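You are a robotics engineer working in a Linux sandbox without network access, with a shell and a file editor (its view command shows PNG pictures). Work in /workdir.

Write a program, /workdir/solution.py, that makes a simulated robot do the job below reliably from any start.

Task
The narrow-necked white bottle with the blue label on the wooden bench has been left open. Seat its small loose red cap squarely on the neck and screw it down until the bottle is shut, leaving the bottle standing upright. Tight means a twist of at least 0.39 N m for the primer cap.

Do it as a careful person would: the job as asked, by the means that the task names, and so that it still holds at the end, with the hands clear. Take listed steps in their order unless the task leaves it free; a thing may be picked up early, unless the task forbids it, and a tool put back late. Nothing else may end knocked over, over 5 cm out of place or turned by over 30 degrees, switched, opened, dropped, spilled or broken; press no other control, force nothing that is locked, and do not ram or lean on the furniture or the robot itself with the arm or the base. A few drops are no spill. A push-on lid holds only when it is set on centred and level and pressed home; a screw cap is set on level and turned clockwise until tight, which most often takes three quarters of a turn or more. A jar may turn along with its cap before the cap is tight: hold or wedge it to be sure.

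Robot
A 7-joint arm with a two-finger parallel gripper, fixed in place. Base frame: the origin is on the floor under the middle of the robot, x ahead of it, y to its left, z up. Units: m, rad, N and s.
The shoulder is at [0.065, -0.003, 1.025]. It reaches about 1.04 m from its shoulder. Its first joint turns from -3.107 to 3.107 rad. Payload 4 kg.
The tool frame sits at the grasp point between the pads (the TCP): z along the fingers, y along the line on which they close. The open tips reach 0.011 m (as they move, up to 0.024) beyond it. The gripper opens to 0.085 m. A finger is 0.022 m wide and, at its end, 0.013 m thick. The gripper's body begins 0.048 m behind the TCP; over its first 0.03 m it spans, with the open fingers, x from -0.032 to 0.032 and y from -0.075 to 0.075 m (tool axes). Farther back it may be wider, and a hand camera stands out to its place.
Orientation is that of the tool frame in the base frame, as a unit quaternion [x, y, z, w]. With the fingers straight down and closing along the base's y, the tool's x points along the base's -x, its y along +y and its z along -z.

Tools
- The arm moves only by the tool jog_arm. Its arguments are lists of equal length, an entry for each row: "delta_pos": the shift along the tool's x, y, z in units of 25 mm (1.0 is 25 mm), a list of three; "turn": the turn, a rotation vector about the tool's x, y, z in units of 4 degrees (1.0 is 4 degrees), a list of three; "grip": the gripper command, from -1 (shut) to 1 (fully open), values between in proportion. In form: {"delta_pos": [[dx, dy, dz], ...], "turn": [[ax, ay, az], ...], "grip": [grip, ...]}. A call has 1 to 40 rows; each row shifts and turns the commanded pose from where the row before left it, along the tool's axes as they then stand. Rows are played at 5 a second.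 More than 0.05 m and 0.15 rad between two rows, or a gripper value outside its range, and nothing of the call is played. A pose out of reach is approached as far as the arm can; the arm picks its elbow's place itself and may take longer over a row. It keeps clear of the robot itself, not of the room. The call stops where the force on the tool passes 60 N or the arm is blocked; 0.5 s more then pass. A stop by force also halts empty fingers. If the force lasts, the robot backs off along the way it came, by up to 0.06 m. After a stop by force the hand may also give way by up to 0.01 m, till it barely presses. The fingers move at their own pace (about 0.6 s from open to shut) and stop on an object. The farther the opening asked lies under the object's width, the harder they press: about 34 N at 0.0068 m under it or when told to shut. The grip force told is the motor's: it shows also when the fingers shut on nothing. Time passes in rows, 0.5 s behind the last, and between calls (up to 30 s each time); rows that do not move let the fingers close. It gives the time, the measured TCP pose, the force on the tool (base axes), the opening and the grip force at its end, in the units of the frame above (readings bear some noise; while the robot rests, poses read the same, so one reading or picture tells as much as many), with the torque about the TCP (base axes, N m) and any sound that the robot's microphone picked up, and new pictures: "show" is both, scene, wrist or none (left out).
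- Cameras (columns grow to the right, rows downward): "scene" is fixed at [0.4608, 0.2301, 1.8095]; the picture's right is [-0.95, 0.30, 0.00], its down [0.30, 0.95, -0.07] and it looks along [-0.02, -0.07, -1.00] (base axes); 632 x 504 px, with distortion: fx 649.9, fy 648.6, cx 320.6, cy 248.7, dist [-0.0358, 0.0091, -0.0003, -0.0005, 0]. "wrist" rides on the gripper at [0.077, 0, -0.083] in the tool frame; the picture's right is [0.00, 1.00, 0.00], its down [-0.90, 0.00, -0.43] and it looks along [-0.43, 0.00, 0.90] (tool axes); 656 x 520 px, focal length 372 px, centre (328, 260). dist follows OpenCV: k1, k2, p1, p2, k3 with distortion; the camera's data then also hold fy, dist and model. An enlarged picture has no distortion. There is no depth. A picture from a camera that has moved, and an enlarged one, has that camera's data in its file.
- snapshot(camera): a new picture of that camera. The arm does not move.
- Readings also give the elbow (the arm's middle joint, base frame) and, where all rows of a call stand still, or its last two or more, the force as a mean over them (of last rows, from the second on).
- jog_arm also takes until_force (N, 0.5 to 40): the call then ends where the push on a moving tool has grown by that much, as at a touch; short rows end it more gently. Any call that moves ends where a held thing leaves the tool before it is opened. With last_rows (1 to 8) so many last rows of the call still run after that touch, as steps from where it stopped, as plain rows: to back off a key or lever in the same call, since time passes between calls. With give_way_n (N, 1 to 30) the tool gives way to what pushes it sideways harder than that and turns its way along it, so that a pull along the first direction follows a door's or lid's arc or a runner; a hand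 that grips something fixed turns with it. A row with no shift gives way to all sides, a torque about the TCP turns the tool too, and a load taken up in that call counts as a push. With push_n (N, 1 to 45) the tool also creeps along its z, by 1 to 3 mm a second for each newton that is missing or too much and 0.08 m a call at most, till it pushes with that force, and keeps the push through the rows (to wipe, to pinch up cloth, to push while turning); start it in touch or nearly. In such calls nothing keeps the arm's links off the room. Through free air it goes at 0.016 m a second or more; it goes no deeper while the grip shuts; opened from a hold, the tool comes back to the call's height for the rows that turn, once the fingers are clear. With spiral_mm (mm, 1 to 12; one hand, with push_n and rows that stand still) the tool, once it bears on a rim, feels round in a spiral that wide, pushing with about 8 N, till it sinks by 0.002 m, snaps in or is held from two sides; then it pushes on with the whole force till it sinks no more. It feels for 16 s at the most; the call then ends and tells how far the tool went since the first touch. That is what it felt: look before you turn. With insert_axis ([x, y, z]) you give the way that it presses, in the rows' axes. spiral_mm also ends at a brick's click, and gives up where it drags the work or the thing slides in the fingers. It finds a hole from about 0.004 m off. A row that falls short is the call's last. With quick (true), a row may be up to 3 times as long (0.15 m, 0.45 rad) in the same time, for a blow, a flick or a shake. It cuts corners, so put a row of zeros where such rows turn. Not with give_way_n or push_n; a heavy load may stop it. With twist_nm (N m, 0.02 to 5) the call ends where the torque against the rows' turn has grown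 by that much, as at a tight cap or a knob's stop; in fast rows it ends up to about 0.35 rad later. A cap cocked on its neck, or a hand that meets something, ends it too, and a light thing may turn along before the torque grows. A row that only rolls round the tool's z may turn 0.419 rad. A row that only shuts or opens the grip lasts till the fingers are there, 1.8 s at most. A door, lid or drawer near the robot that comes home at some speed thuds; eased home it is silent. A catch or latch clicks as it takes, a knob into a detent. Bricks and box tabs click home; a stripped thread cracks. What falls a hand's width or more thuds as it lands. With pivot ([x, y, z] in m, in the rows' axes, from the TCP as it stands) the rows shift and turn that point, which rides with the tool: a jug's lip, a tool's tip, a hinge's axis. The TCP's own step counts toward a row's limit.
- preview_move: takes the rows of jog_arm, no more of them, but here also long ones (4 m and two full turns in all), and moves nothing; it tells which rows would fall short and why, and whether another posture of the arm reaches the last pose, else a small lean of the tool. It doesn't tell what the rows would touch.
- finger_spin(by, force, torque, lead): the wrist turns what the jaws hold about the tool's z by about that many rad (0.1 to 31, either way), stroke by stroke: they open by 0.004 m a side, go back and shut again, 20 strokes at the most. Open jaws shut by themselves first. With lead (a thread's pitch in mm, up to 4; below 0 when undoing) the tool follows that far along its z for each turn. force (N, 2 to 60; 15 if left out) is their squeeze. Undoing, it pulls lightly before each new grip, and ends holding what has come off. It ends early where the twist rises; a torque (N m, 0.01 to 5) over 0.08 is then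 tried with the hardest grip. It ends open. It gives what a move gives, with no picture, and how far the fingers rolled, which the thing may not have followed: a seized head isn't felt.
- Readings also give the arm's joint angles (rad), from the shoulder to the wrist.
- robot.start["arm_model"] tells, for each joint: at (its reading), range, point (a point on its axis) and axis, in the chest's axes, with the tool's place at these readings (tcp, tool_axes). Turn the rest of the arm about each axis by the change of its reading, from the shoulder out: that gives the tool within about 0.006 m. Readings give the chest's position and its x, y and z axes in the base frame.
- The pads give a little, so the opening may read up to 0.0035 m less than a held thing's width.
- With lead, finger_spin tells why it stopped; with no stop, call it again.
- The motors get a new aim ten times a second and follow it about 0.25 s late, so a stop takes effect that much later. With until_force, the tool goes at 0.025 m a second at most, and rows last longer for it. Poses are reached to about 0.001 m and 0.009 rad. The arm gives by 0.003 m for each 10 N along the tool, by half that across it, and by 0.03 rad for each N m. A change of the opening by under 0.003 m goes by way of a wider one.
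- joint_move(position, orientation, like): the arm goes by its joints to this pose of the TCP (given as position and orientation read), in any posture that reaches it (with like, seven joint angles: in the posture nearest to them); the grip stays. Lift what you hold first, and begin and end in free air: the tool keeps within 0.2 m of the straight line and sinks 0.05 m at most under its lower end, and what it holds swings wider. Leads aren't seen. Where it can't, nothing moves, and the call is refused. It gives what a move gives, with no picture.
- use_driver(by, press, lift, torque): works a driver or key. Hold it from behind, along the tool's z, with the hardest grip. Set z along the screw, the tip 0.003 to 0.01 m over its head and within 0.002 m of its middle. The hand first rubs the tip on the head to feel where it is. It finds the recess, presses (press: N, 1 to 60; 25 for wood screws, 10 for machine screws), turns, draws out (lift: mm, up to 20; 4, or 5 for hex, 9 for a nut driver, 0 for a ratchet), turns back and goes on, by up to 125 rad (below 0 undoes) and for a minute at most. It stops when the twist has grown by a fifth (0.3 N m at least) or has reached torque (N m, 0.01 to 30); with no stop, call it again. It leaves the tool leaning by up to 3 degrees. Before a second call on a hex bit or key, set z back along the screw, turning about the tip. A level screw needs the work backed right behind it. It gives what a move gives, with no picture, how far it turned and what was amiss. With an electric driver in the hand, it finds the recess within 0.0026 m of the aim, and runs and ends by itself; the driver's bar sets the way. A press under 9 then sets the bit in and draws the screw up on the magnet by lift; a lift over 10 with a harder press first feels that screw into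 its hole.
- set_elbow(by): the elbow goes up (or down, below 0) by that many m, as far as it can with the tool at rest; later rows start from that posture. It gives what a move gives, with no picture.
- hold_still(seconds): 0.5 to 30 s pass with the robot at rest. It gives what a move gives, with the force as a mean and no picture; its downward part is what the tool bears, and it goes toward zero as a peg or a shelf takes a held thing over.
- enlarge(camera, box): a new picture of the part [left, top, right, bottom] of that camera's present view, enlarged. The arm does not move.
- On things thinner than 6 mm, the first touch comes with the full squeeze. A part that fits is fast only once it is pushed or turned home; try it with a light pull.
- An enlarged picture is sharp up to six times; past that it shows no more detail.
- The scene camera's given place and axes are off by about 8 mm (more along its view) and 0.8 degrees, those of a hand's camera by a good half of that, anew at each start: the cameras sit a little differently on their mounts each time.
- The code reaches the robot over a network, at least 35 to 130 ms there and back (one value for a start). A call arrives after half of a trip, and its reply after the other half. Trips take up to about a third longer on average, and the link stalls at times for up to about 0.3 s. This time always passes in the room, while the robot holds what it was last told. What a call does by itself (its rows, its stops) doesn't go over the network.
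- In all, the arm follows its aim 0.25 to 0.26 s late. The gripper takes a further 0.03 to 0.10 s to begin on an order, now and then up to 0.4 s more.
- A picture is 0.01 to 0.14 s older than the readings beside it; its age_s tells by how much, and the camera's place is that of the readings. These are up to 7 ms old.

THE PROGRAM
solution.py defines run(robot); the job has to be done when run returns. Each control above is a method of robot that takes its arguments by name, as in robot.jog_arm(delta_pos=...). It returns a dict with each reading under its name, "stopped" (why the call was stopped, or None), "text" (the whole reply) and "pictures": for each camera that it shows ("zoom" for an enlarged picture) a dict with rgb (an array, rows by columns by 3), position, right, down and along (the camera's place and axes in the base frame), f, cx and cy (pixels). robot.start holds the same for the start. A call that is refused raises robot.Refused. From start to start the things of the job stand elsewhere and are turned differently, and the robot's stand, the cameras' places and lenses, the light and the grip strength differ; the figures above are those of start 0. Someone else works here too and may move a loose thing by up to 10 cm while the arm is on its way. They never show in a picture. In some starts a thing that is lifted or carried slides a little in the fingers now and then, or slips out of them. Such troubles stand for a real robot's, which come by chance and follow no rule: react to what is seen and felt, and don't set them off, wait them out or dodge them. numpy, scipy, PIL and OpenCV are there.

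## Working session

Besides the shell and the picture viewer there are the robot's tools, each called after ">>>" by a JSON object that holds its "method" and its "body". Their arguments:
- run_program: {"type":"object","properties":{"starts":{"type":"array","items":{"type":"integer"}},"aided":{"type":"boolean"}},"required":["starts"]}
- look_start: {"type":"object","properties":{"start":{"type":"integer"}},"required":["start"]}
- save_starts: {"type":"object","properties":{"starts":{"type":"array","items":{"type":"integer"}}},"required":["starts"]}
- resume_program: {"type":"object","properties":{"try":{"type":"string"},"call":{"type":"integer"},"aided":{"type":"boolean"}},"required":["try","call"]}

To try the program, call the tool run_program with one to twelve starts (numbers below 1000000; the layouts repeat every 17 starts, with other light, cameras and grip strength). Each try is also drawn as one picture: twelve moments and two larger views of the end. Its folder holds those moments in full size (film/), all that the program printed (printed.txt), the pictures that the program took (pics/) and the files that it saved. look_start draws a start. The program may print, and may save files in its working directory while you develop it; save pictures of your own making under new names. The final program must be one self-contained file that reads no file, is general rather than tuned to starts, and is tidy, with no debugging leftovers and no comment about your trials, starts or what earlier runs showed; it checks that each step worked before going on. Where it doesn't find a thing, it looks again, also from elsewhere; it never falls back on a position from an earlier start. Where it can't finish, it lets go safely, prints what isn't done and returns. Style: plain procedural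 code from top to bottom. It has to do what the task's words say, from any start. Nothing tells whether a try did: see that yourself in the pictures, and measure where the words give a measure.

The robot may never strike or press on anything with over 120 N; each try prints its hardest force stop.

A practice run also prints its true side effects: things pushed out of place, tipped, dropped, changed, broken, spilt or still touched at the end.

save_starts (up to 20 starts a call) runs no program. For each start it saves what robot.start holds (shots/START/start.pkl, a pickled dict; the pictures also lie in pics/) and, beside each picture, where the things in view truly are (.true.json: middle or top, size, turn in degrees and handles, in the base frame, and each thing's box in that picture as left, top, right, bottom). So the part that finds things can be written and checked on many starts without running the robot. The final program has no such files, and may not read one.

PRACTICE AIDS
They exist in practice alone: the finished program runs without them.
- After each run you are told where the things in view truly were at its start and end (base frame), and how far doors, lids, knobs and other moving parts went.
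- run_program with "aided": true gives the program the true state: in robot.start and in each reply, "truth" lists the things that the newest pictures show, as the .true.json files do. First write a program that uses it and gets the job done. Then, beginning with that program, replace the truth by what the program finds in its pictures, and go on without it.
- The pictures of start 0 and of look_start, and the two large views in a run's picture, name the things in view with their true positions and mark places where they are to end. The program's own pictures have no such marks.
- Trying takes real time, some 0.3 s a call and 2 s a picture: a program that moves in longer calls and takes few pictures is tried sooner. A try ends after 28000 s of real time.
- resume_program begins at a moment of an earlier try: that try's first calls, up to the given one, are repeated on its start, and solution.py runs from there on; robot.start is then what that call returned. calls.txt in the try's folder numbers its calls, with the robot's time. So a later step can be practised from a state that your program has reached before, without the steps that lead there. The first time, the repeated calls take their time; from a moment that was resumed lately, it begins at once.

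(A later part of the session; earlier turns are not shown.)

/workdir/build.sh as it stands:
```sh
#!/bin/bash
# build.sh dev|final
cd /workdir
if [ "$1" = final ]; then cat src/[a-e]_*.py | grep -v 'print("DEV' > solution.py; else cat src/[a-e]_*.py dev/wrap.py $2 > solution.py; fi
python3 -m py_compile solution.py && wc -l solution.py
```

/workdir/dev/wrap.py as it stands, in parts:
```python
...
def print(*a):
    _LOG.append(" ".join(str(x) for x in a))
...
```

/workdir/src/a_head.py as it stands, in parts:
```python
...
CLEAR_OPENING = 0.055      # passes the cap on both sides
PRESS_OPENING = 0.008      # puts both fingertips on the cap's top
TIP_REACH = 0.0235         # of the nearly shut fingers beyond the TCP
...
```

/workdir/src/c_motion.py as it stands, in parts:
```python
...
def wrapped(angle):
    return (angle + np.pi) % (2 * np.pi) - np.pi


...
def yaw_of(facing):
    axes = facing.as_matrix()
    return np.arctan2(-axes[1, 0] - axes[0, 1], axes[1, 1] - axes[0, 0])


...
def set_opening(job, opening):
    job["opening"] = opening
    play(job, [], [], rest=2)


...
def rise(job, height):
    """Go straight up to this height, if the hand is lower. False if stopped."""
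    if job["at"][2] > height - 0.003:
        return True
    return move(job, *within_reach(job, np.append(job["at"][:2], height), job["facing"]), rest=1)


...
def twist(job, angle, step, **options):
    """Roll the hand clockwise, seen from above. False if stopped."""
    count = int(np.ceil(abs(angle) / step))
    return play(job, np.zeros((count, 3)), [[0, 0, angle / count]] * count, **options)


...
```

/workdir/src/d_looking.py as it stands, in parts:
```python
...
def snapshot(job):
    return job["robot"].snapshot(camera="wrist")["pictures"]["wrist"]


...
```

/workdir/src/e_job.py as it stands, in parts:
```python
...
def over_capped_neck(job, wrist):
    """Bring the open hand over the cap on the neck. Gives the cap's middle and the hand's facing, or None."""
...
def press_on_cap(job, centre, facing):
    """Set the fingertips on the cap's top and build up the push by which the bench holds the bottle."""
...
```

>>> {"method": "run_program", "body": {"starts": [11,5], "aided": true}}

```text
start 11: the program ran to its end; ended at 523 s after 370 calls; force stops 0; side effects: none; picture: runs/016_start11/film.png
truly, at the start (base frame, m): primer bottle middle [0.408, 0.26, 0.934], turned 38.0 degrees; right-foot shoe sole middle [0.235, 0.526, 0.86], turned -42.0 degrees
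truly, at the end (base frame, m): primer bottle middle [0.408, 0.264, 0.934], turned -174.0 degrees; primer cap middle [0.408, 0.264, 1.014], turned -140.0 degrees; cement pot middle [0.622, 0.453, 0.875], turned -45.0 degrees; rubber stamp middle [0.693, 0.382, 0.889], turned -45.0 degrees
truly, parts that move: bench scale tare button slides from 0 (shut) to 2 (open) mm: -0 at the start, -0 to -0 on the way, -0 at the end
0.008 True True hand 27.9 bottle,cap [13. 13.] w 0.0082 0.0021 F 54.38 [-0.4, -0.6, 55.4] Tz 0.42 z 1.0448 1.0447
0.012 True True hand 27.7 bottle,cap [27. 27.] w 0.0134 0.0134 F 54.54 [-0.4, 1.3, 56.2] Tz 0.4 z 1.0449 1.0449
0.016 True True hand 27.8 bottle,cap [28. 29.] w 0.0175 0.0175 F 55.53 [-0.2, -0.5, 55.4] Tz 0.42 z 1.0448 1.0446
0.02 True True hand 27.6 bottle,cap [28. 27.] w 0.0242 0.0242 F 55.34 [-1.0, 0.1, 56.0] Tz 0.46 z 1.0436 1.0435
0.008 True True hand 28.0 bottle,cap [27. 28.] w 0.0076 0.0073 F 55.11 [0.3, -1.1, 57.7] Tz 0.42 z 1.0448 1.0449
0.012 True True hand 27.7 bottle,cap [28. 27.] w 0.0139 0.0133 F 54.48 [-0.1, -1.3, 53.2] Tz 0.37 z 1.0447 1.045
0.016 True True hand 27.9 bottle,cap [28. 28.] w 0.0177 0.0177 F 54.45 [-0.2, -1.4, 55.2] Tz 0.47 z 1.0447 1.0447
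0.02 True True hand 27.6 bottle,cap [28. 28.] w 0.0231 0.0229 F 55.27 [-0.2, -1.5, 53.8] Tz 0.37 z 1.0444 1.0445
['DEV turned 248 True', 'DEV tight False 0.05 0.35 0.006', 'DEV tight True 0.05 0.03 0.0072', 'Done: the cap is on and tight.'] calls 370 {'press_on_cap': 10} ['111:rise:stopped in row 3: the held thing left the tool; the commanded pose is ', '164:rise:stopped in row 3: the held thing left the tool; the commanded pose is ', '192:rise:stopped in row 3: the held thing left the tool; the commanded pose is ', '218:rise:stopped in row 3: the held thing left the tool; the commanded pose is ', '247:rise:stopped in row 3: the held thing left the tool; the commanded pose is ']

start 5: the program ran to its end; ended at 530 s after 343 calls; force stops 0; side effects: none; picture: runs/016_start5/film.png
truly, at the start (base frame, m): primer bottle middle [0.275, 0.335, 0.934], turned -136.0 degrees; primer cap middle [0.516, 0.205, 0.858], turned -45.0 degrees
truly, at the end (base frame, m): primer bottle middle [0.277, 0.336, 0.934], turned 19.0 degrees; primer cap middle [0.277, 0.336, 1.014], turned -101.0 degrees; measuring beaker middle [0.419, 0.501, 0.897], turned -45.0 degrees; right-foot shoe sole middle [0.165, 0.526, 0.86], turned -42.0 degrees; cement pot middle [0.551, 0.453, 0.875], turned -45.0 degrees
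truly, parts that move: bench scale tare button slides from 0 (shut) to 2 (open) mm: -0 at the start, -0 to -0 on the way, -0 at the end
0.008 True True hand 28.1 bottle,cap [25. 27.] w 0.0086 0.0086 F 55.19 [-0.6, -0.2, 55.0] Tz 0.39 z 1.0449 1.0451
0.012 True True hand 27.6 bottle,cap [27. 27.] w 0.0116 0.0116 F 55.19 [-0.9, -1.1, 55.6] Tz 0.4 z 1.0448 1.0449
0.016 True True hand 27.7 bottle,cap [27. 28.] w 0.0176 0.0176 F 54.05 [0.3, 1.0, 53.0] Tz 0.4 z 1.0449 1.0449
0.02 True True hand 27.7 bottle,cap [28. 28.] w 0.0207 0.0213 F 54.71 [-0.6, 0.1, 55.9] Tz 0.39 z 1.0447 1.0447
0.008 True True hand 28.0 bottle,cap [27. 26.] w 0.0081 0.0081 F 53.88 [0.2, 0.5, 55.4] Tz 0.41 z 1.0448 1.0449
0.012 True True hand 27.9 bottle,cap [5. 6.] w 0.0139 0.015 F 54.33 [-1.9, -0.7, 53.0] Tz 0.44 z 1.0434 1.043
0.016 True True hand 27.5 bottle,cap [27. 27.] w 0.0156 0.0156 F 54.27 [-0.1, -0.4, 52.1] Tz 0.38 z 1.045 1.0451
0.02 True True hand 27.2 bottle,cap [29. 29.] w 0.0196 0.0196 F 54.21 [-0.5, 0.9, 53.4] Tz 0.37 z 1.0448 1.045
['DEV turned 252 True', 'DEV tight True 0.05 0.04 0.0077', 'Done: the cap is on and tight.'] calls 343 {'find_cap': 2, 'pick_cap': 2, 'press_on_cap': 9} ['36:travel:heard: thud | stopped in row 10: the held thing left the tool; the com', '177:rise:stopped in row 3: the held thing left the tool; the commanded pose is ', '205:rise:stopped in row 3: the held thing left the tool; the commanded pose is ', '231:rise:stopped in row 3: the held thing left the tool; the commanded pose is ', '284:rise:stopped in row 3: the held thing left the tool; the commanded pose is ']
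```

```bash
cd /workdir; sed -i 's/^PRESS_OPENING = 0.008 /PRESS_OPENING = 0.016 /' src/a_head.py; cat > dev/x_thr.py <<'E'
_tight = tighten
def tighten(job):
    def truth():
        T = {t["name"]: t for t in job["robot"].snapshot(camera="wrist")["truth"]}
        return np.array([T["primer bottle"]["yaw"], T["primer cap"]["yaw"]])
    for thr in (0.2, 0.3, 0.39, 0.44, 0.47, 0.50, 0.53, 0.57):
        seen = over_capped_neck(job, 1.0)
        a = truth()
        ok = press_on_cap(job, *seen); w0 = job["reading"]["width"]; f0 = job["force"]; z0 = job["at"][2]
        y = yaw_of(job["facing"])
        done = twist(job, 0.5, 0.02, twist_nm=thr)
        r = job["reading"]; h = np.degrees(wrapped(y - yaw_of(job["facing"])))
        rise(job, job["mouth"][2] + 0.075); set_opening(job, CLEAR_OPENING); rise(job, job["mouth"][2] + 0.06)
        d = (a - truth() + 180) % 360 - 180
        _bi.print(thr, str(r["stopped"])[:18], "hand", round(h, 1), "bottle,cap", d, "F", f0[2], "Tz", r["wrist_torque"][2])
E
./build.sh dev dev/x_thr.py
```

```text
1070 solution.py
```

>>> {"method": "run_program", "body": {"starts": [11,13], "aided": true}}

```text
start 11: the program ran to its end; ended at 440 s after 312 calls; force stops 0; side effects: none; picture: runs/017_start11/film.png
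truly, at the start (base frame, m): primer bottle middle [0.408, 0.26, 0.934], turned 38.0 degrees; right-foot shoe sole middle [0.235, 0.526, 0.86], turned -42.0 degrees
truly, at the end (base frame, m): primer bottle middle [0.407, 0.261, 0.934], turned -51.0 degrees; primer cap middle [0.407, 0.261, 1.014], turned -16.0 degrees; cement pot middle [0.622, 0.453, 0.875], turned -45.0 degrees; rubber stamp middle [0.693, 0.382, 0.889], turned -45.0 degrees
truly, parts that move: bench scale tare button slides from 0 (shut) to 2 (open) mm: -0 at the start, -0 to -0 on the way, -0 at the end
0.2 stopped in row 3:  hand 1.2 bottle,cap [0. 1.] F 55.0 Tz 0.01
0.3 stopped in row 4:  hand 2.8 bottle,cap [0. 3.] F 54.64 Tz 0.04
0.39 stopped in row 5:  hand 4.2 bottle,cap [1. 4.] F 54.68 Tz 0.02
0.44 stopped in row 4:  hand 2.2 bottle,cap [1. 2.] F 54.88 Tz 0.03
0.47 stopped in row 6:  hand 4.8 bottle,cap [3. 5.] F 54.24 Tz -0.01
0.5 None hand 28.0 bottle,cap [27. 27.] F 55.66 Tz 0.4
0.53 None hand 27.8 bottle,cap [28. 28.] F 53.69 Tz 0.36
0.57 None hand 28.0 bottle,cap [28. 28.] F 55.49 Tz 0.36
['DEV turned 247 True', 'Done: the cap is on and tight.'] calls 312 {'press_on_cap': 8} ['247:rise:stopped in row 3: the held thing left the tool; the commanded pose is ', '278:rise:stopped in row 3: the held thing left the tool; the commanded pose is ', '304:rise:stopped in row 3: the held thing left the tool; the commanded pose is ']

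start 13: the program ran to its end; ended at 426 s after 302 calls; force stops 0; side effects: none; picture: runs/017_start13/film.png
truly, at the start (base frame, m): primer bottle middle [0.459, 0.228, 0.934], turned 39.0 degrees; right-foot shoe sole middle [0.2, 0.561, 0.86], turned -42.0 degrees
truly, at the end (base frame, m): primer bottle middle [0.462, 0.231, 0.934], turned -48.0 degrees; primer cap middle [0.462, 0.231, 1.014], turned -27.0 degrees; rubber stamp middle [0.658, 0.417, 0.889], turned -45.0 degrees; wiping rag middle [0.718, 0.178, 0.851]; cement pot middle [0.587, 0.488, 0.875], turned -45.0 degrees; roughed shoe middle [0.826, 0.355, 0.998], turned -135.0 degrees
0.2 stopped in row 3:  hand 1.0 bottle,cap [0. 1.] F 54.06 Tz -0.01
0.3 stopped in row 4:  hand 2.9 bottle,cap [0. 3.] F 54.84 Tz 0.04
0.39 stopped in row 5:  hand 3.8 bottle,cap [1. 5.] F 54.15 Tz 0.0
0.44 stopped in row 4:  hand 2.2 bottle,cap [1. 2.] F 54.79 Tz 0.02
0.47 stopped in row 4:  hand 2.5 bottle,cap [2. 2.] F 54.39 Tz 0.05
0.5 None hand 27.9 bottle,cap [27. 28.] F 55.1 Tz 0.45
0.53 None hand 27.7 bottle,cap [28. 28.] F 55.23 Tz 0.38
0.57 None hand 28.1 bottle,cap [27. 27.] F 54.37 Tz 0.4
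['DEV turned 247 True', 'Done: the cap is on and tight.'] calls 302 {'press_on_cap': 8} ['235:rise:stopped in row 3: the held thing left the tool; the commanded pose is ', '266:rise:stopped in row 3: the held thing left the tool; the commanded pose is ', '294:rise:stopped in row 3: the held thing left the tool; the commanded pose is ']
```

```bash
cd /workdir && ls && cat build.sh && cat src/a_head.py src/b_pictures.py
```

```text
__pycache__
build.sh
dev
pics
runs
shots
solution.py
src
start0
#!/bin/bash
# build.sh dev|final
cd /workdir
if [ "$1" = final ]; then cat src/[a-e]_*.py | grep -v 'print("DEV' > solution.py; else cat src/[a-e]_*.py dev/wrap.py $2 > solution.py; fi
python3 -m py_compile solution.py && wc -l solution.py
"""Screw the loose red cap onto the open white bottle.

The hand camera finds the bottle and is calibrated on its mouth. The cap is picked
up, set on the neck and run down. The fingertips then press on the cap, so that the
bench holds the bottle, and give it the final, measured twist.
"""
import cv2
import numpy as np
from scipy.optimize import least_squares
from scipy.spatial.transform import Rotation

# Sizes in m. The bench height is only a first guess; it is measured on the bottle.
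BENCH_GUESS = 0.85
BOTTLE_HEIGHT = 0.168
BOTTLE_RADIUS = 0.030
MOUTH_RADIUS = 0.0117      # inside of the neck
COLLAR_DROP = 0.017        # the red collar lies this far under the mouth
CAP_RADIUS = 0.016
CAP_HEIGHT = 0.016
CAP_ROUNDING = 0.002       # of the top's edge
SEAT_DEPTH = 0.009         # the neck goes this far into the cap before the thread takes

HAND_LENGTH = 0.3095       # from the wrist's joint to the TCP
EASY_REACH = 0.700         # from the shoulder to the wrist's joint
FULL_REACH = 0.720         # farther out, the arm is too straight to press well
LEAST_REACH = 0.380        # closer in, the elbow is folded too far
FULL_OPENING = 0.085
LOOKOUT_HEIGHT = 0.34      # of the TCP over the bench, for searching
CLEAR_OPENING = 0.055      # passes the cap on both sides
PRESS_OPENING = 0.016      # puts both fingertips on the cap's top
TIP_REACH = 0.0235         # of the nearly shut fingers beyond the TCP
FINGER_WIDTH = 0.022
GRIP_DEPTH = 0.017         # the held cap's middle lies this far beyond the TCP
HAND_BOXES = np.array([    # lowest and highest corner, in the tool's axes
    [[-0.012, -0.045, -0.035], [0.012, 0.045, 0.024]],      # fingers
    [[-0.020, -0.077, -0.100], [0.020, 0.077, -0.035]],     # knuckles
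    [[-0.040, -0.030, -0.300], [0.040, 0.030, -0.048]],     # body
    [[-0.056, -0.018, -0.130], [0.100, 0.018, -0.080]],     # camera and connector
    [[0.000, -0.045, -0.170], [0.085, 0.045, -0.135]]])     # module on the wrist

# Pitches of the hand about its closing line, in rad; above zero the camera's side goes up.
GRASP_PITCHES = np.radians([0, 10, -10, 20, -20, 30, -30, 40])
LOWEST_PITCH = np.radians(-35)
HIGHEST_PITCH = np.radians(53)

# Angle of the last joint, the mouth's place in the tool's axes, and the hand's tilt about them.
CALIBRATION_VIEWS = (
    (2.4, (0.0, 0.0, 0.10), (0.0, 0.0, 0.0)),
    (2.0, (0.0, 0.0, 0.05), (0.3, 0.0, 0.0)),
    (0.9, (0.045, 0.0, 0.06), (0.0, 0.0, 0.0)),
    (-0.2, (0.0, 0.0, 0.05), (0.0, -0.35, 0.0)),
    (-0.9, (0.02, -0.02, 0.07), (-0.3, 0.0, 0.0)),
    (-1.6, (0.0, 0.0, 0.045), (0.0, 0.1, 0.0)))

LEAST_TURN = np.radians(150)    # a cap that runs true turns farther than this before it is snug

# Forces in N and twists in N m.
RUNNING_PUSH = 18
SNUG_TWIST = 0.11
FINAL_PUSH = 55
TIGHT_TWIST = 0.39
TWIST_MARGINS = (0.05, 0.05, 0.04, 0.03, 0.02)      # over TIGHT_TWIST, for one attempt after another

UP = np.array([0.0, 0.0, 1.0])


# ---------------------------------------------------------------- pictures

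def camera_pose(picture, mount):
    """Place and axes (rows: right, down, along) of a picture, with the mount's error taken out."""
    axes = np.array([picture["right"], picture["down"], picture["along"]], float)
    place = np.array(picture["position"], float) + mount[:3] @ axes
    return place, Rotation.from_rotvec(mount[3:]).as_matrix() @ axes


def project(picture, mount, points):
    """Pixel (column, row) of points in the base frame."""
    place, axes = camera_pose(picture, mount)
    seen = (np.asarray(points) - place) @ axes.T
    flat = seen[..., :2] / np.maximum(seen[..., 2:], 1e-3)
    focal = [picture["f"], picture.get("fy", picture["f"])]
    return flat * focal + [picture["cx"] - 0.5, picture["cy"] - 0.5]


def onto_level(picture, mount, pixels, height):
    """Points at this height that are seen at these pixels."""
    place, axes = camera_pose(picture, mount)
    flat = (pixels - [picture["cx"] - 0.5, picture["cy"] - 0.5]) / [picture["f"], picture.get("fy", picture["f"])]
    rays = flat @ axes[:2] + axes[2]
    return place + rays * (height - place[2]) / rays[:, 2:]


def sample(image, pixels):
    """The image's values at a 2-D array of pixels; zero outside it."""
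    pixels = np.clip(pixels, -10, 10000).astype(np.float32)
    return cv2.remap(image, pixels[..., 0], pixels[..., 1], cv2.INTER_LINEAR)


def level_grid(centre, half, step):
    """Points of a level square around centre."""
    line = np.arange(-half, half + step / 2, step)
    x, y = np.meshgrid(line, line, indexing="ij")
    return np.stack([x, y, np.zeros_like(x)], -1) + centre


def spokes(count):
    """Level unit vectors all the way round."""
    angle = np.arange(count) * 2 * np.pi / count
    return np.stack([np.cos(angle), np.sin(angle), np.zeros(count)], -1)


def smooth_colours(picture):
    return np.moveaxis(cv2.GaussianBlur(picture["rgb"].astype(np.float32), (0, 0), 0.7), 2, 0)


def redness(picture):
    """About 0.6 on red plastic and under 0.2 on wood and stains, in light and in shade."""
    red, green, blue = smooth_colours(picture)
    return np.maximum((red - green - np.abs(green - blue)) / (red + 20), 0)


def whiteness(picture):
    red, green, blue = smooth_colours(picture)
    return ((np.abs(red - blue) < 0.33 * red) & (green > 45)).astype(np.float32)


def ring_mean(image, step, inner, outer):
    """Mean of a plan view over a ring around each of its points."""
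    radius = np.linalg.norm(level_grid(np.zeros(3), step * np.ceil(outer / step), step), axis=-1)
    kernel = ((radius >= inner) & (radius <= outer)).astype(np.float32)
    return cv2.filter2D(image, -1, kernel / kernel.sum(), borderType=cv2.BORDER_CONSTANT)


def spot_mouths(picture, mount, bench):
    """Rough places, the likeliest first, where a red collar on a white shoulder marks the bottle's mouth."""
    step = 0.0012
    place, axes = camera_pose(picture, mount)
    centre = place + 0.25 * axes[2]
    centre[2] = bench + BOTTLE_HEIGHT - COLLAR_DROP
    grid = level_grid(centre, 0.45, step)
    pixels = project(picture, mount, grid)
    red, white = sample(redness(picture), pixels), sample(whiteness(picture), pixels)
    score = (ring_mean(red, step, 0.0125, 0.0165) - ring_mean(red, step, 0, 0.011)
             - ring_mean(red, step, 0.019, 0.024))
    score[ring_mean(white, step, 0.018, 0.024) < 0.4] = 0
    found = []
    while score.max() > 0.09 and len(found) < 3:
        best = grid[np.unravel_index(np.argmax(score), score.shape)]
        score[np.linalg.norm(grid - best, axis=-1) < 2 * BOTTLE_RADIUS] = 0
        found.append(best + COLLAR_DROP * UP)
    return found


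def spot_caps(picture, mount, height):
    """Rough middles of the compact red things of the cap's size at this height."""
    step = 0.0012
    place, axes = camera_pose(picture, mount)
    centre = place + 0.3 * axes[2]
    centre[2] = height
    grid = level_grid(centre, 0.5, step)
    mask = (sample(redness(picture), project(picture, mount, grid)) > 0.3).astype(np.uint8)
    mask = cv2.morphologyEx(mask, cv2.MORPH_OPEN, np.ones((3, 3), np.uint8))
    found = []
    for outline in cv2.findContours(mask, cv2.RETR_EXTERNAL, cv2.CHAIN_APPROX_NONE)[0]:
        area = cv2.contourArea(outline)
        if not 0.0004 < area * step ** 2 < 0.002:
            continue
        (column, row), sides, _ = cv2.minAreaRect(outline)
        if area > 0.85 * cv2.contourArea(cv2.convexHull(outline)) and max(sides) < 2.4 * min(sides):
            found.append(grid[int(round(row)), int(round(column))])
    return found


def fit_mouth(picture, mount, guess, reach):
    """Middle of the mouth, at the height of guess and within reach of it, from the inner edge
    of its rim. Gives the middle and the edge's pixels, or None."""
    grey = cv2.GaussianBlur(picture["rgb"][..., 1].astype(np.float32), (0, 0), 1.2)
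    grey = np.log(grey + 15)
    clear = (redness(picture) < 0.25).astype(np.float32)
    rays = spokes(72)

    centres = level_grid(guess, reach, 0.0004).reshape(-1, 1, 3)
    rim = sample(grey, project(picture, mount, centres + (MOUTH_RADIUS + 0.0005) * rays[::2]))
    hole = sample(grey, project(picture, mount, centres + (MOUTH_RADIUS - 0.0012) * rays[::2]))
    centre = centres[np.argmax(np.clip(rim - hole, -0.2, 0.3).mean(1)), 0]

    radius = MOUTH_RADIUS
    for window in (0.0012, 0.0005):
        radii = radius + np.linspace(-window, window, 61)
        pixels = project(picture, mount, centre + radii[:, None] * rays[:, None])
        slope = np.gradient(sample(np.exp(grey), pixels), radii, axis=1)
        strong = (slope.max(1) > 25 / 0.001) & (sample(clear, pixels).min(1) > 0.5)
        if strong.sum() < 30:
            return None
        edge = (centre + radii[slope.argmax(1), None] * rays)[strong]
        fit = least_squares(lambda p: np.linalg.norm(edge[:, :2] - p[:2], axis=1) - p[2],
                            [centre[0], centre[1], radius], loss="cauchy", f_scale=0.0001, x_scale=0.001)
        centre, radius = np.array([fit.x[0], fit.x[1], guess[2]]), fit.x[2]
    on_circle = np.abs(fit.fun) < 0.00015
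    if on_circle.sum() < 32 or abs(radius / MOUTH_RADIUS - 1) > 0.15:
        return None
    return centre, project(picture, mount, edge[on_circle])


def fit_mount(views, mouth):
    """The mount's error and the mouth that fit the rim's pixels in all views, and the worst misfit (m)."""
    def misfits(p):
        return [np.linalg.norm(onto_level(picture, p[:6], rim, p[8]) - p[6:9], axis=1) - p[9]
                for picture, rim in views]

    def weighted(p):
        likely = (p - start) / spread
        return np.concatenate([m / 0.0001 / np.sqrt(len(m) / 4) for m in misfits(p)] + [likely])

    start = np.concatenate([np.zeros(6), mouth, [MOUTH_RADIUS]])
    spread = np.array([0.005] * 3 + [0.01] * 3 + [0.05] * 3 + [0.0005])
    p = least_squares(weighted, start, x_scale=spread).x
    return p[:6], p[6:9], max(np.sqrt(np.mean(m ** 2)) for m in misfits(p))


def spokes_about(axis, count):
    """Unit vectors square to axis, all the way round."""
    across = np.cross(axis, np.eye(3)[np.argmin(np.abs(axis))])
    across /= np.linalg.norm(across)
    return spokes(count) @ np.array([across, np.cross(axis, across), axis])


def cap_points(centre, axis):
    """Points on the cap's edges; axis points to its closed top."""
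    rays = spokes_about(axis, 90)
    rings = [(CAP_RADIUS, -CAP_HEIGHT / 2)]
    for angle in np.linspace(0, np.pi / 2, 5):
        rings.append((CAP_RADIUS - CAP_ROUNDING * (1 - np.cos(angle)),
                      CAP_HEIGHT / 2 - CAP_ROUNDING * (1 - np.sin(angle))))
    return np.concatenate([centre + radius * rays + height * axis for radius, height in rings])


def cap_outline(picture, mount, guess, least_red=0.25):
    """Outline pixels of the red patch nearest to guess, or None if there is no whole one."""
    mask = (redness(picture) > least_red).astype(np.uint8)
    size = int(picture["f"] / 100) | 1
    mask = cv2.morphologyEx(mask, cv2.MORPH_OPEN, cv2.getStructuringElement(cv2.MORPH_ELLIPSE, (size, size)))
    pixel = project(picture, mount, guess)
    radius = picture["f"] * CAP_RADIUS / np.linalg.norm(guess - picture["position"])
    outlines = [o for o in cv2.findContours(mask, cv2.RETR_EXTERNAL, cv2.CHAIN_APPROX_NONE)[0]
                if cv2.contourArea(o) > 1.3 * radius ** 2]
    if not outlines:
        return None
    outline = min(outlines, key=lambda o: np.linalg.norm(o[:, 0].mean(0) - pixel))[:, 0]
    height, width = mask.shape
    if outline.min() == 0 or outline[:, 0].max() == width - 1 or outline[:, 1].max() == height - 1:
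        return None
    return outline.astype(float)


def outline_misfit(picture, mount, outline, centre, axis, directions=spokes(36)[:, :2]):
    """How far (m) the cap's silhouette in this pose reaches past the outline, in each direction."""
    model = project(picture, mount, cap_points(centre, axis))
    scale = np.linalg.norm(centre - picture["position"]) / picture["f"]
    return ((model @ directions.T).max(0) - (outline @ directions.T).max(0) - 0.5) * scale


def looks_hollow(picture, mount, middle):
    """Whether the cap's upper face, with this middle, is a bright rim around a dark inside."""
    def ring(inner, outer):
        points = middle + np.linspace(inner, outer, 9)[:, None, None] * spokes(36)
        return sample(smooth_colours(picture)[0], project(picture, mount, points))

    ratio = np.median(ring(0.009, 0.012).mean(0) / (ring(0.013, 0.016).max(0) + 1))
    print("DEV hollow", round(float(ratio), 2))
    return ratio < 0.75


def fit_loose_cap(picture, mount, outline, bench):
    """Middle, axis and misfit (m) of a cap that stands or lies on the bench with this outline."""
    def pose(p):
        if len(p) == 2:
            return np.array([p[0], p[1], bench + CAP_HEIGHT / 2]), standing
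        return np.array([p[0], p[1], bench + CAP_RADIUS]), np.array([np.cos(p[2]), np.sin(p[2]), 0])

    def fit(start):
        return least_squares(lambda p: 1000 * outline_misfit(picture, mount, outline, *pose(p)), start,
                             x_scale=[0.001, 0.001, 0.1][:len(start)], max_nfev=15)

    x, y, _ = onto_level(picture, mount, outline, bench + CAP_HEIGHT / 2).mean(0)
    standing = UP
    if looks_hollow(picture, mount, np.append(fit([x, y]).x, bench + CAP_HEIGHT)):
        standing = -UP
    starts = [[x, y]] + [[x, y, heading] for heading in np.arange(6) * np.pi / 3]
    best = min(map(fit, starts), key=lambda result: result.cost)
    return (*pose(best.x), np.sqrt(np.mean(best.fun ** 2)) / 1000)
```

```bash
cd /workdir && cat src/c_motion.py src/d_looking.py
```

```text
# ---------------------------------------------------------------- motion

def wrapped(angle):
    return (angle + np.pi) % (2 * np.pi) - np.pi


def facing_down(yaw, pitch=0.0):
    """Fingers down, with the hand camera on the side opposite to the direction yaw."""
    return Rotation.from_euler("z", yaw) * Rotation.from_euler("y", np.pi + pitch)


def yaw_of(facing):
    axes = facing.as_matrix()
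    return np.arctan2(-axes[1, 0] - axes[0, 1], axes[1, 1] - axes[0, 0])


def lean_of(facing):
    """Rotation vector, about the base's axes, by which the hand leans from straight down."""
    return (facing * facing_down(yaw_of(facing)).inv()).as_rotvec()


def stretch(job, point, facing):
    """How far the arm has to stretch for this pose."""
    return np.linalg.norm(point - facing.apply([0, 0, HAND_LENGTH]) - job["shoulder"])


def within_reach(job, target, facing, ahead=np.zeros(3)):
    """A pose with target at ahead in the tool's axes: facing, leaned outward as far as the arm needs."""
    outward = bearing(job, target)
    for lean in np.radians(np.arange(45)):
        leaned = Rotation.from_rotvec(lean * np.array([np.sin(outward), -np.cos(outward), 0])) * facing
        point = target - leaned.apply(ahead)
        if stretch(job, point, leaned) < EASY_REACH:
            break
    return point, leaned


def bearing(job, point):
    """Direction of point from the shoulder."""
    return np.arctan2(point[1] - job["shoulder"][1], point[0] - job["shoulder"][0])


def yaw_for(job, point, wrist):
    """The yaw at which the last joint reads wrist, with the hand at point and the elbow on top."""
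    return bearing(job, point) + np.pi + wrist


def note(job, reading):
    """Keep what the robot has just told."""
    job["reading"] = reading
    job["at"] = np.array(reading["position"], float)
    job["facing"] = Rotation.from_quat(reading["orientation"])
    last = reading["joint angles"][6]
    job["wrist"] = last + wrapped(yaw_of(job["facing"]) - yaw_for(job, job["at"], last))
    job["force"] = np.array(reading.get("mean force", reading["ft_force"]), float)
    job["torque"] = np.array(reading["wrist_torque"], float)


def play(job, shifts, turns, rest=0, **options):
    """Play rows given in m and rad about the tool's axes, then rest. False if they ended early."""
    shifts = (np.concatenate([np.reshape(shifts, (-1, 3)), np.zeros((rest, 3))]) / 0.025).tolist()
    turns = (np.concatenate([np.reshape(turns, (-1, 3)), np.zeros((rest, 3))]) / np.radians(4)).tolist()
    grip = 2 * job["opening"] / FULL_OPENING - 1
    while shifts:
        count = min(len(shifts), 40)
        note(job, job["robot"].jog_arm(delta_pos=shifts[:count], turn=turns[:count], grip=[grip] * count, **options))
        if job["reading"]["stopped"] or "out of reach" in job["reading"]["text"]:
            return False
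        shifts, turns = shifts[count:], turns[count:]
    return True


def set_opening(job, opening):
    job["opening"] = opening
    play(job, [], [], rest=2)


def move(job, point, facing=None, step=0.04, rest=3, **options):
    """Go straight to a pose, turning the way that the last joint allows. False if stopped."""
    facing = job["facing"] if facing is None else facing
    yaw, lean = yaw_of(job["facing"]), lean_of(job["facing"])
    spin, swing, way = wrapped(yaw_of(facing) - yaw), lean_of(facing) - lean, point - job["at"]
    if abs(spin) > 0.1:
        roll = wrapped(yaw_of(facing) - yaw_for(job, point, 0)) - job["wrist"]
        spin = roll + wrapped(bearing(job, point) - bearing(job, job["at"]))
    count = int(max(np.linalg.norm(way) / step, (abs(spin) + np.linalg.norm(swing)) / 0.14)) + 1
    parts = np.linspace(0, 1, count + 1)[:, None]
    poses = Rotation.from_rotvec(lean + parts * swing) * Rotation.from_rotvec(parts * spin * UP) * facing_down(yaw)
    return play(job, poses[:-1].inv().apply(way / count), (poses[:-1].inv() * poses[1:]).as_rotvec(), rest, **options)


def nudge(job, shift, turn=np.zeros(3), rest=3, **options):
    """One small step, given about the base's axes, from the pose last commanded."""
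    back = job["facing"].inv()
    return play(job, back.apply(shift), back.apply(turn), rest, **options)


def settle(job, point, facing):
    """Correct the millimetre by which the arm misses a pose. Its joints stick, hence the falling gain."""
    for gain in (1.0, 0.6, 0.5, 0.4, 0.4, 0.3):
        miss = point - job["at"]
        askew = (facing * job["facing"].inv()).as_rotvec()
        askew *= np.linalg.norm(askew) > 0.01
        if np.linalg.norm(miss[:2]) < 0.0004 and abs(miss[2]) < 0.001 and not askew.any():
            break
        if max(np.linalg.norm(miss) / 0.01, np.linalg.norm(askew) / 0.1) > 1:
            break
        nudge(job, gain * miss, gain * askew, rest=2)


def rise(job, height):
    """Go straight up to this height, if the hand is lower. False if stopped."""
    if job["at"][2] > height - 0.003:
        return True
    return move(job, *within_reach(job, np.append(job["at"][:2], height), job["facing"]), rest=1)


def raise_elbow(job):
    """Take, in free air, the posture with the elbow on top, which leaves all joints room to move."""
    rise(job, job["bench"] + LOOKOUT_HEIGHT)
    wrist = float(np.clip(job["wrist"], -2.4, 2.4))
    point, facing = within_reach(job, job["at"], facing_down(yaw_for(job, job["at"], wrist)))
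    try:
        note(job, job["robot"].joint_move(position=point.tolist(), orientation=facing.as_quat().tolist(),
                                          like=[bearing(job, point), 0.3, 0.0, 1.2, 0.0, 1.7, wrist]))
    except job["robot"].Refused:
        note(job, job["robot"].set_elbow(by=0.3))


def travel(job, target, facing, ahead=np.zeros(3)):
    """Go, by way of free air, to a pose above the bottle's height; see within_reach. False if not there."""
    point, facing = within_reach(job, target, facing, ahead)
    if rise(job, min(point[2], job["bench"] + BOTTLE_HEIGHT + 0.07)) and move(job, point, facing):
        return True
    if job["reading"]["stopped"]:
        return False
    raise_elbow(job)
    return move(job, point, facing)


def twist(job, angle, step, **options):
    """Roll the hand clockwise, seen from above. False if stopped."""
    count = int(np.ceil(abs(angle) / step))
    return play(job, np.zeros((count, 3)), [[0, 0, angle / count]] * count, **options)


def mean_torque(job, count=4):
    torques = []
    for _ in range(count):
        note(job, job["robot"].hold_still(seconds=0.5))
        torques.append(job["torque"])
    return np.mean(torques, axis=0)


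def holding(job):
    """Whether the fingers are shut on something as wide as the cap."""
    return job["opening"] == 0 and job["reading"]["width"] > 0.7 * CAP_HEIGHT


# ---------------------------------------------------------------- looking

def snapshot(job):
    return job["robot"].snapshot(camera="wrist")["pictures"]["wrist"]


def close_up(job, point, reach):
    """An enlarged hand picture of all within reach of point, or None if that is out of view."""
    first = job["robot"].start["pictures"]["wrist"]
    turn = job["facing"] * Rotation.from_quat(job["robot"].start["orientation"]).inv()
    camera = dict(first, position=job["at"] + turn.apply(first["position"] - job["robot"].start["position"]))
    camera.update({axis: turn.apply(first[axis]) for axis in ("right", "down", "along")})
    size = np.array(first["rgb"].shape[1::-1])
    pixel = project(camera, job["mount"], point)
    if (pixel < 0).any() or (pixel > size).any():
        return None
    half = first["f"] * reach / ((point - camera["position"]) @ camera["along"])
    half = size / size[1] * np.clip(half, size[1] / 12, size[1] / 2)
    pixel = np.clip(pixel, half, size - half)
    box = np.concatenate([pixel - half, pixel + half]).round().astype(int).tolist()
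    return job["robot"].enlarge(camera="wrist", box=box)["pictures"]["zoom"]


def lookouts(job, near):
    """Poses from which to search, as (point, angle of the last joint): over near, then around it."""
    wrists = sorted([-2.1, 0.0, 2.1], key=lambda wrist: abs(wrist - job["wrist"]))
    poses = []
    for shift in [np.zeros(3), *(0.16 * spokes(4))]:
        poses += [(np.append((near + shift)[:2], job["bench"] + LOOKOUT_HEIGHT), wrist) for wrist in wrists]
        wrists.reverse()
    return poses


def look_from(job, point, wrist):
    travel(job, point, facing_down(yaw_for(job, point, wrist)))
    return snapshot(job)


def see_mouth_at(job, guess, reach):
    """Measure the mouth within reach of guess. Gives (picture, rim pixels), or None if it is not there."""
    picture = close_up(job, guess, reach + 0.018)
    found = None if picture is None else fit_mouth(picture, job["mount"], guess, reach)
    if found is None:
        return None
    job["mouth"] = found[0]
    return picture, found[1]


def mouth_in_view(job, picture):
    """As see_mouth_at, for a mouth anywhere in this picture."""
    for spot in spot_mouths(picture, job["mount"], job["bench"]):
        view = see_mouth_at(job, spot, 0.01)
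        if view is not None:
            return view
    return None


def see_mouth(job, reach):
    """Look for the mouth where it was, then in the whole view."""
    return see_mouth_at(job, job["mouth"], reach) or mouth_in_view(job, snapshot(job))


def calibrate(job):
    """Look at the mouth from all round, to learn its place and how the camera sits. False if that fails."""
    views = []
    side = np.copysign(1, job["wrist"])
    for wrist, ahead, tilt in CALIBRATION_VIEWS:
        facing = facing_down(yaw_for(job, job["mouth"], side * wrist)) * Rotation.from_rotvec(tilt)
        travel(job, job["mouth"], facing, ahead)
        expected = job["mouth"]
        view = see_mouth(job, 0.016)
        if view is None:
            if not views:
                return False
            continue
        if views and np.linalg.norm(job["mouth"] - expected) > 0.025:
            views = []
        views.append(view)
        mount, mouth, misfit = fit_mount(views, job["mouth"])
        if misfit > 0.0004:
            return False
        job.update(mount=mount, mouth=mouth, bench=mouth[2] - BOTTLE_HEIGHT)
    return len(views) >= len(CALIBRATION_VIEWS) - 1


def search_mouth(job):
    """Find the mouth from here, else from the lookouts."""
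    if mouth_in_view(job, snapshot(job)):
        return
    for point, wrist in lookouts(job, job["mouth"]):
        if mouth_in_view(job, look_from(job, point, wrist)):
            return
    raise RuntimeError("the open bottle is not to be seen")


def find_bottle(job):
    for _ in range(4):
        search_mouth(job)
        if calibrate(job):
            return
        rise(job, job["bench"] + LOOKOUT_HEIGHT)
    raise RuntimeError("the bottle's mouth could not be measured")


def over_mouth(job, wrist):
    """Bring the hand over the open bottle, wherever it is by now, and measure its mouth."""
    for _ in range(5):
        travel(job, job["mouth"], facing_down(yaw_for(job, job["mouth"], wrist)), [0.02, 0, 0.07])
        if job["opening"] == 0 and not holding(job):
            return
        expected = job["mouth"]
        if see_mouth(job, 0.006) is None:
            rise(job, job["bench"] + LOOKOUT_HEIGHT)
            search_mouth(job)
        elif np.linalg.norm(job["mouth"] - expected) < 0.01:
            return
    raise RuntimeError("the bottle's mouth could not be measured")


def see_loose_cap(job, guess):
    """Middle and axis of the cap on the bench near guess, or None if it is not there."""
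    picture = close_up(job, guess, 0.034)
    outline = None if picture is None else cap_outline(picture, job["mount"], guess, least_red=0.17)
    if outline is None:
        return None
    centre, axis, misfit = fit_loose_cap(picture, job["mount"], outline, job["bench"])
    print("DEV loose cap", centre.round(4), axis.round(2), round(misfit * 1000, 2))
    return (centre, axis) if misfit < 0.0007 else None


def cap_in_view(job, picture, near):
    """Middle and axis of the cap if it is on the bench in this picture, else None."""
    spots = spot_caps(picture, job["mount"], job["bench"] + CAP_HEIGHT / 2)
    for spot in sorted(spots, key=lambda spot: np.linalg.norm(spot - near))[:3]:
        cap = see_loose_cap(job, spot)
        if cap is not None:
            return cap
    return None


def find_cap(job, near):
    job["opening"] = FULL_OPENING
    if job["reading"]["joint angles"][1] < 0 or abs(job["reading"]["joint angles"][2]) > 1:
        raise_elbow(job)
    for point, wrist in lookouts(job, near):
        cap = cap_in_view(job, look_from(job, point, wrist), near)
        if cap is not None:
            return cap
    raise RuntimeError("the cap is not to be seen on the bench")


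def see_held_cap(job):
    """Middle and pitch of the cap in the tool's axes, or None. The pads mirror its red, so only
    the two arcs of its outline between them count."""
    def misfit(p):
        axis = job["facing"].apply([-np.sin(p[3]), 0, -np.cos(p[3])])
        return outline_misfit(picture, job["mount"], arcs, job["at"] + job["facing"].apply(p[:3]), axis, directions)

    gripped = job["gripped"]
    spread = np.array([0.005, 0.002, 0.005, 0.3])
    guess = job["at"] + job["facing"].apply(gripped[:3])
    picture = close_up(job, guess, 0.03)
    outline = None if picture is None else cap_outline(picture, job["mount"], guess)
    if outline is None:
        return None
    middle, edge = project(picture, job["mount"], [guess, guess + job["facing"].apply([0, 0.0127, 0])])[:, 0]
    arcs = outline[np.abs(outline[:, 0] - middle) < abs(edge - middle)]
    directions = spokes(72)[np.abs(spokes(72)[:, 1]) > 0.75, :2]
    p = least_squares(lambda p: np.concatenate([misfit(p) / 0.0002, (p - gripped) / spread]),
                      gripped, x_scale=spread).x
    print("DEV held", (p[:3] * 1000).round(2), np.degrees(p[3]).round(1), (job["at"] + job["facing"].apply(p[:3])).round(4), np.sqrt(np.mean(misfit(p) ** 2)).round(5))
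    return (p[:3], p[3]) if np.sqrt(np.mean(misfit(p) ** 2)) < 0.00025 else None


def see_capped_neck(job, facing):
    """Middle of the cap on the neck, from the far edge of its top in two views, or None."""
    guess = job["mouth"] - 0.002 * UP
    views = []
    for aside in (0.045, 0.0):
        travel(job, job["mouth"], facing, [aside, 0, 0.06])
        picture = close_up(job, guess, 0.032)
        outline = None if picture is None else cap_outline(picture, job["mount"], guess)
        if outline is None:
            return None
        views.append((picture, outline))
    far_side = spokes(36)[:19, :2]
    fit = least_squares(lambda p: np.concatenate([outline_misfit(picture, job["mount"], outline, p, UP, far_side)
                                                  for picture, outline in views]) * 1000, guess, x_scale=0.001)
    print("DEV capped", fit.x.round(4), "over mouth", ((fit.x - job["mouth"]) * 1000).round(2), np.sqrt(np.mean(fit.fun ** 2)).round(2))
    return fit.x if np.sqrt(np.mean(fit.fun ** 2)) < 0.5 and abs(fit.x[2] - guess[2]) < 0.012 else None
```

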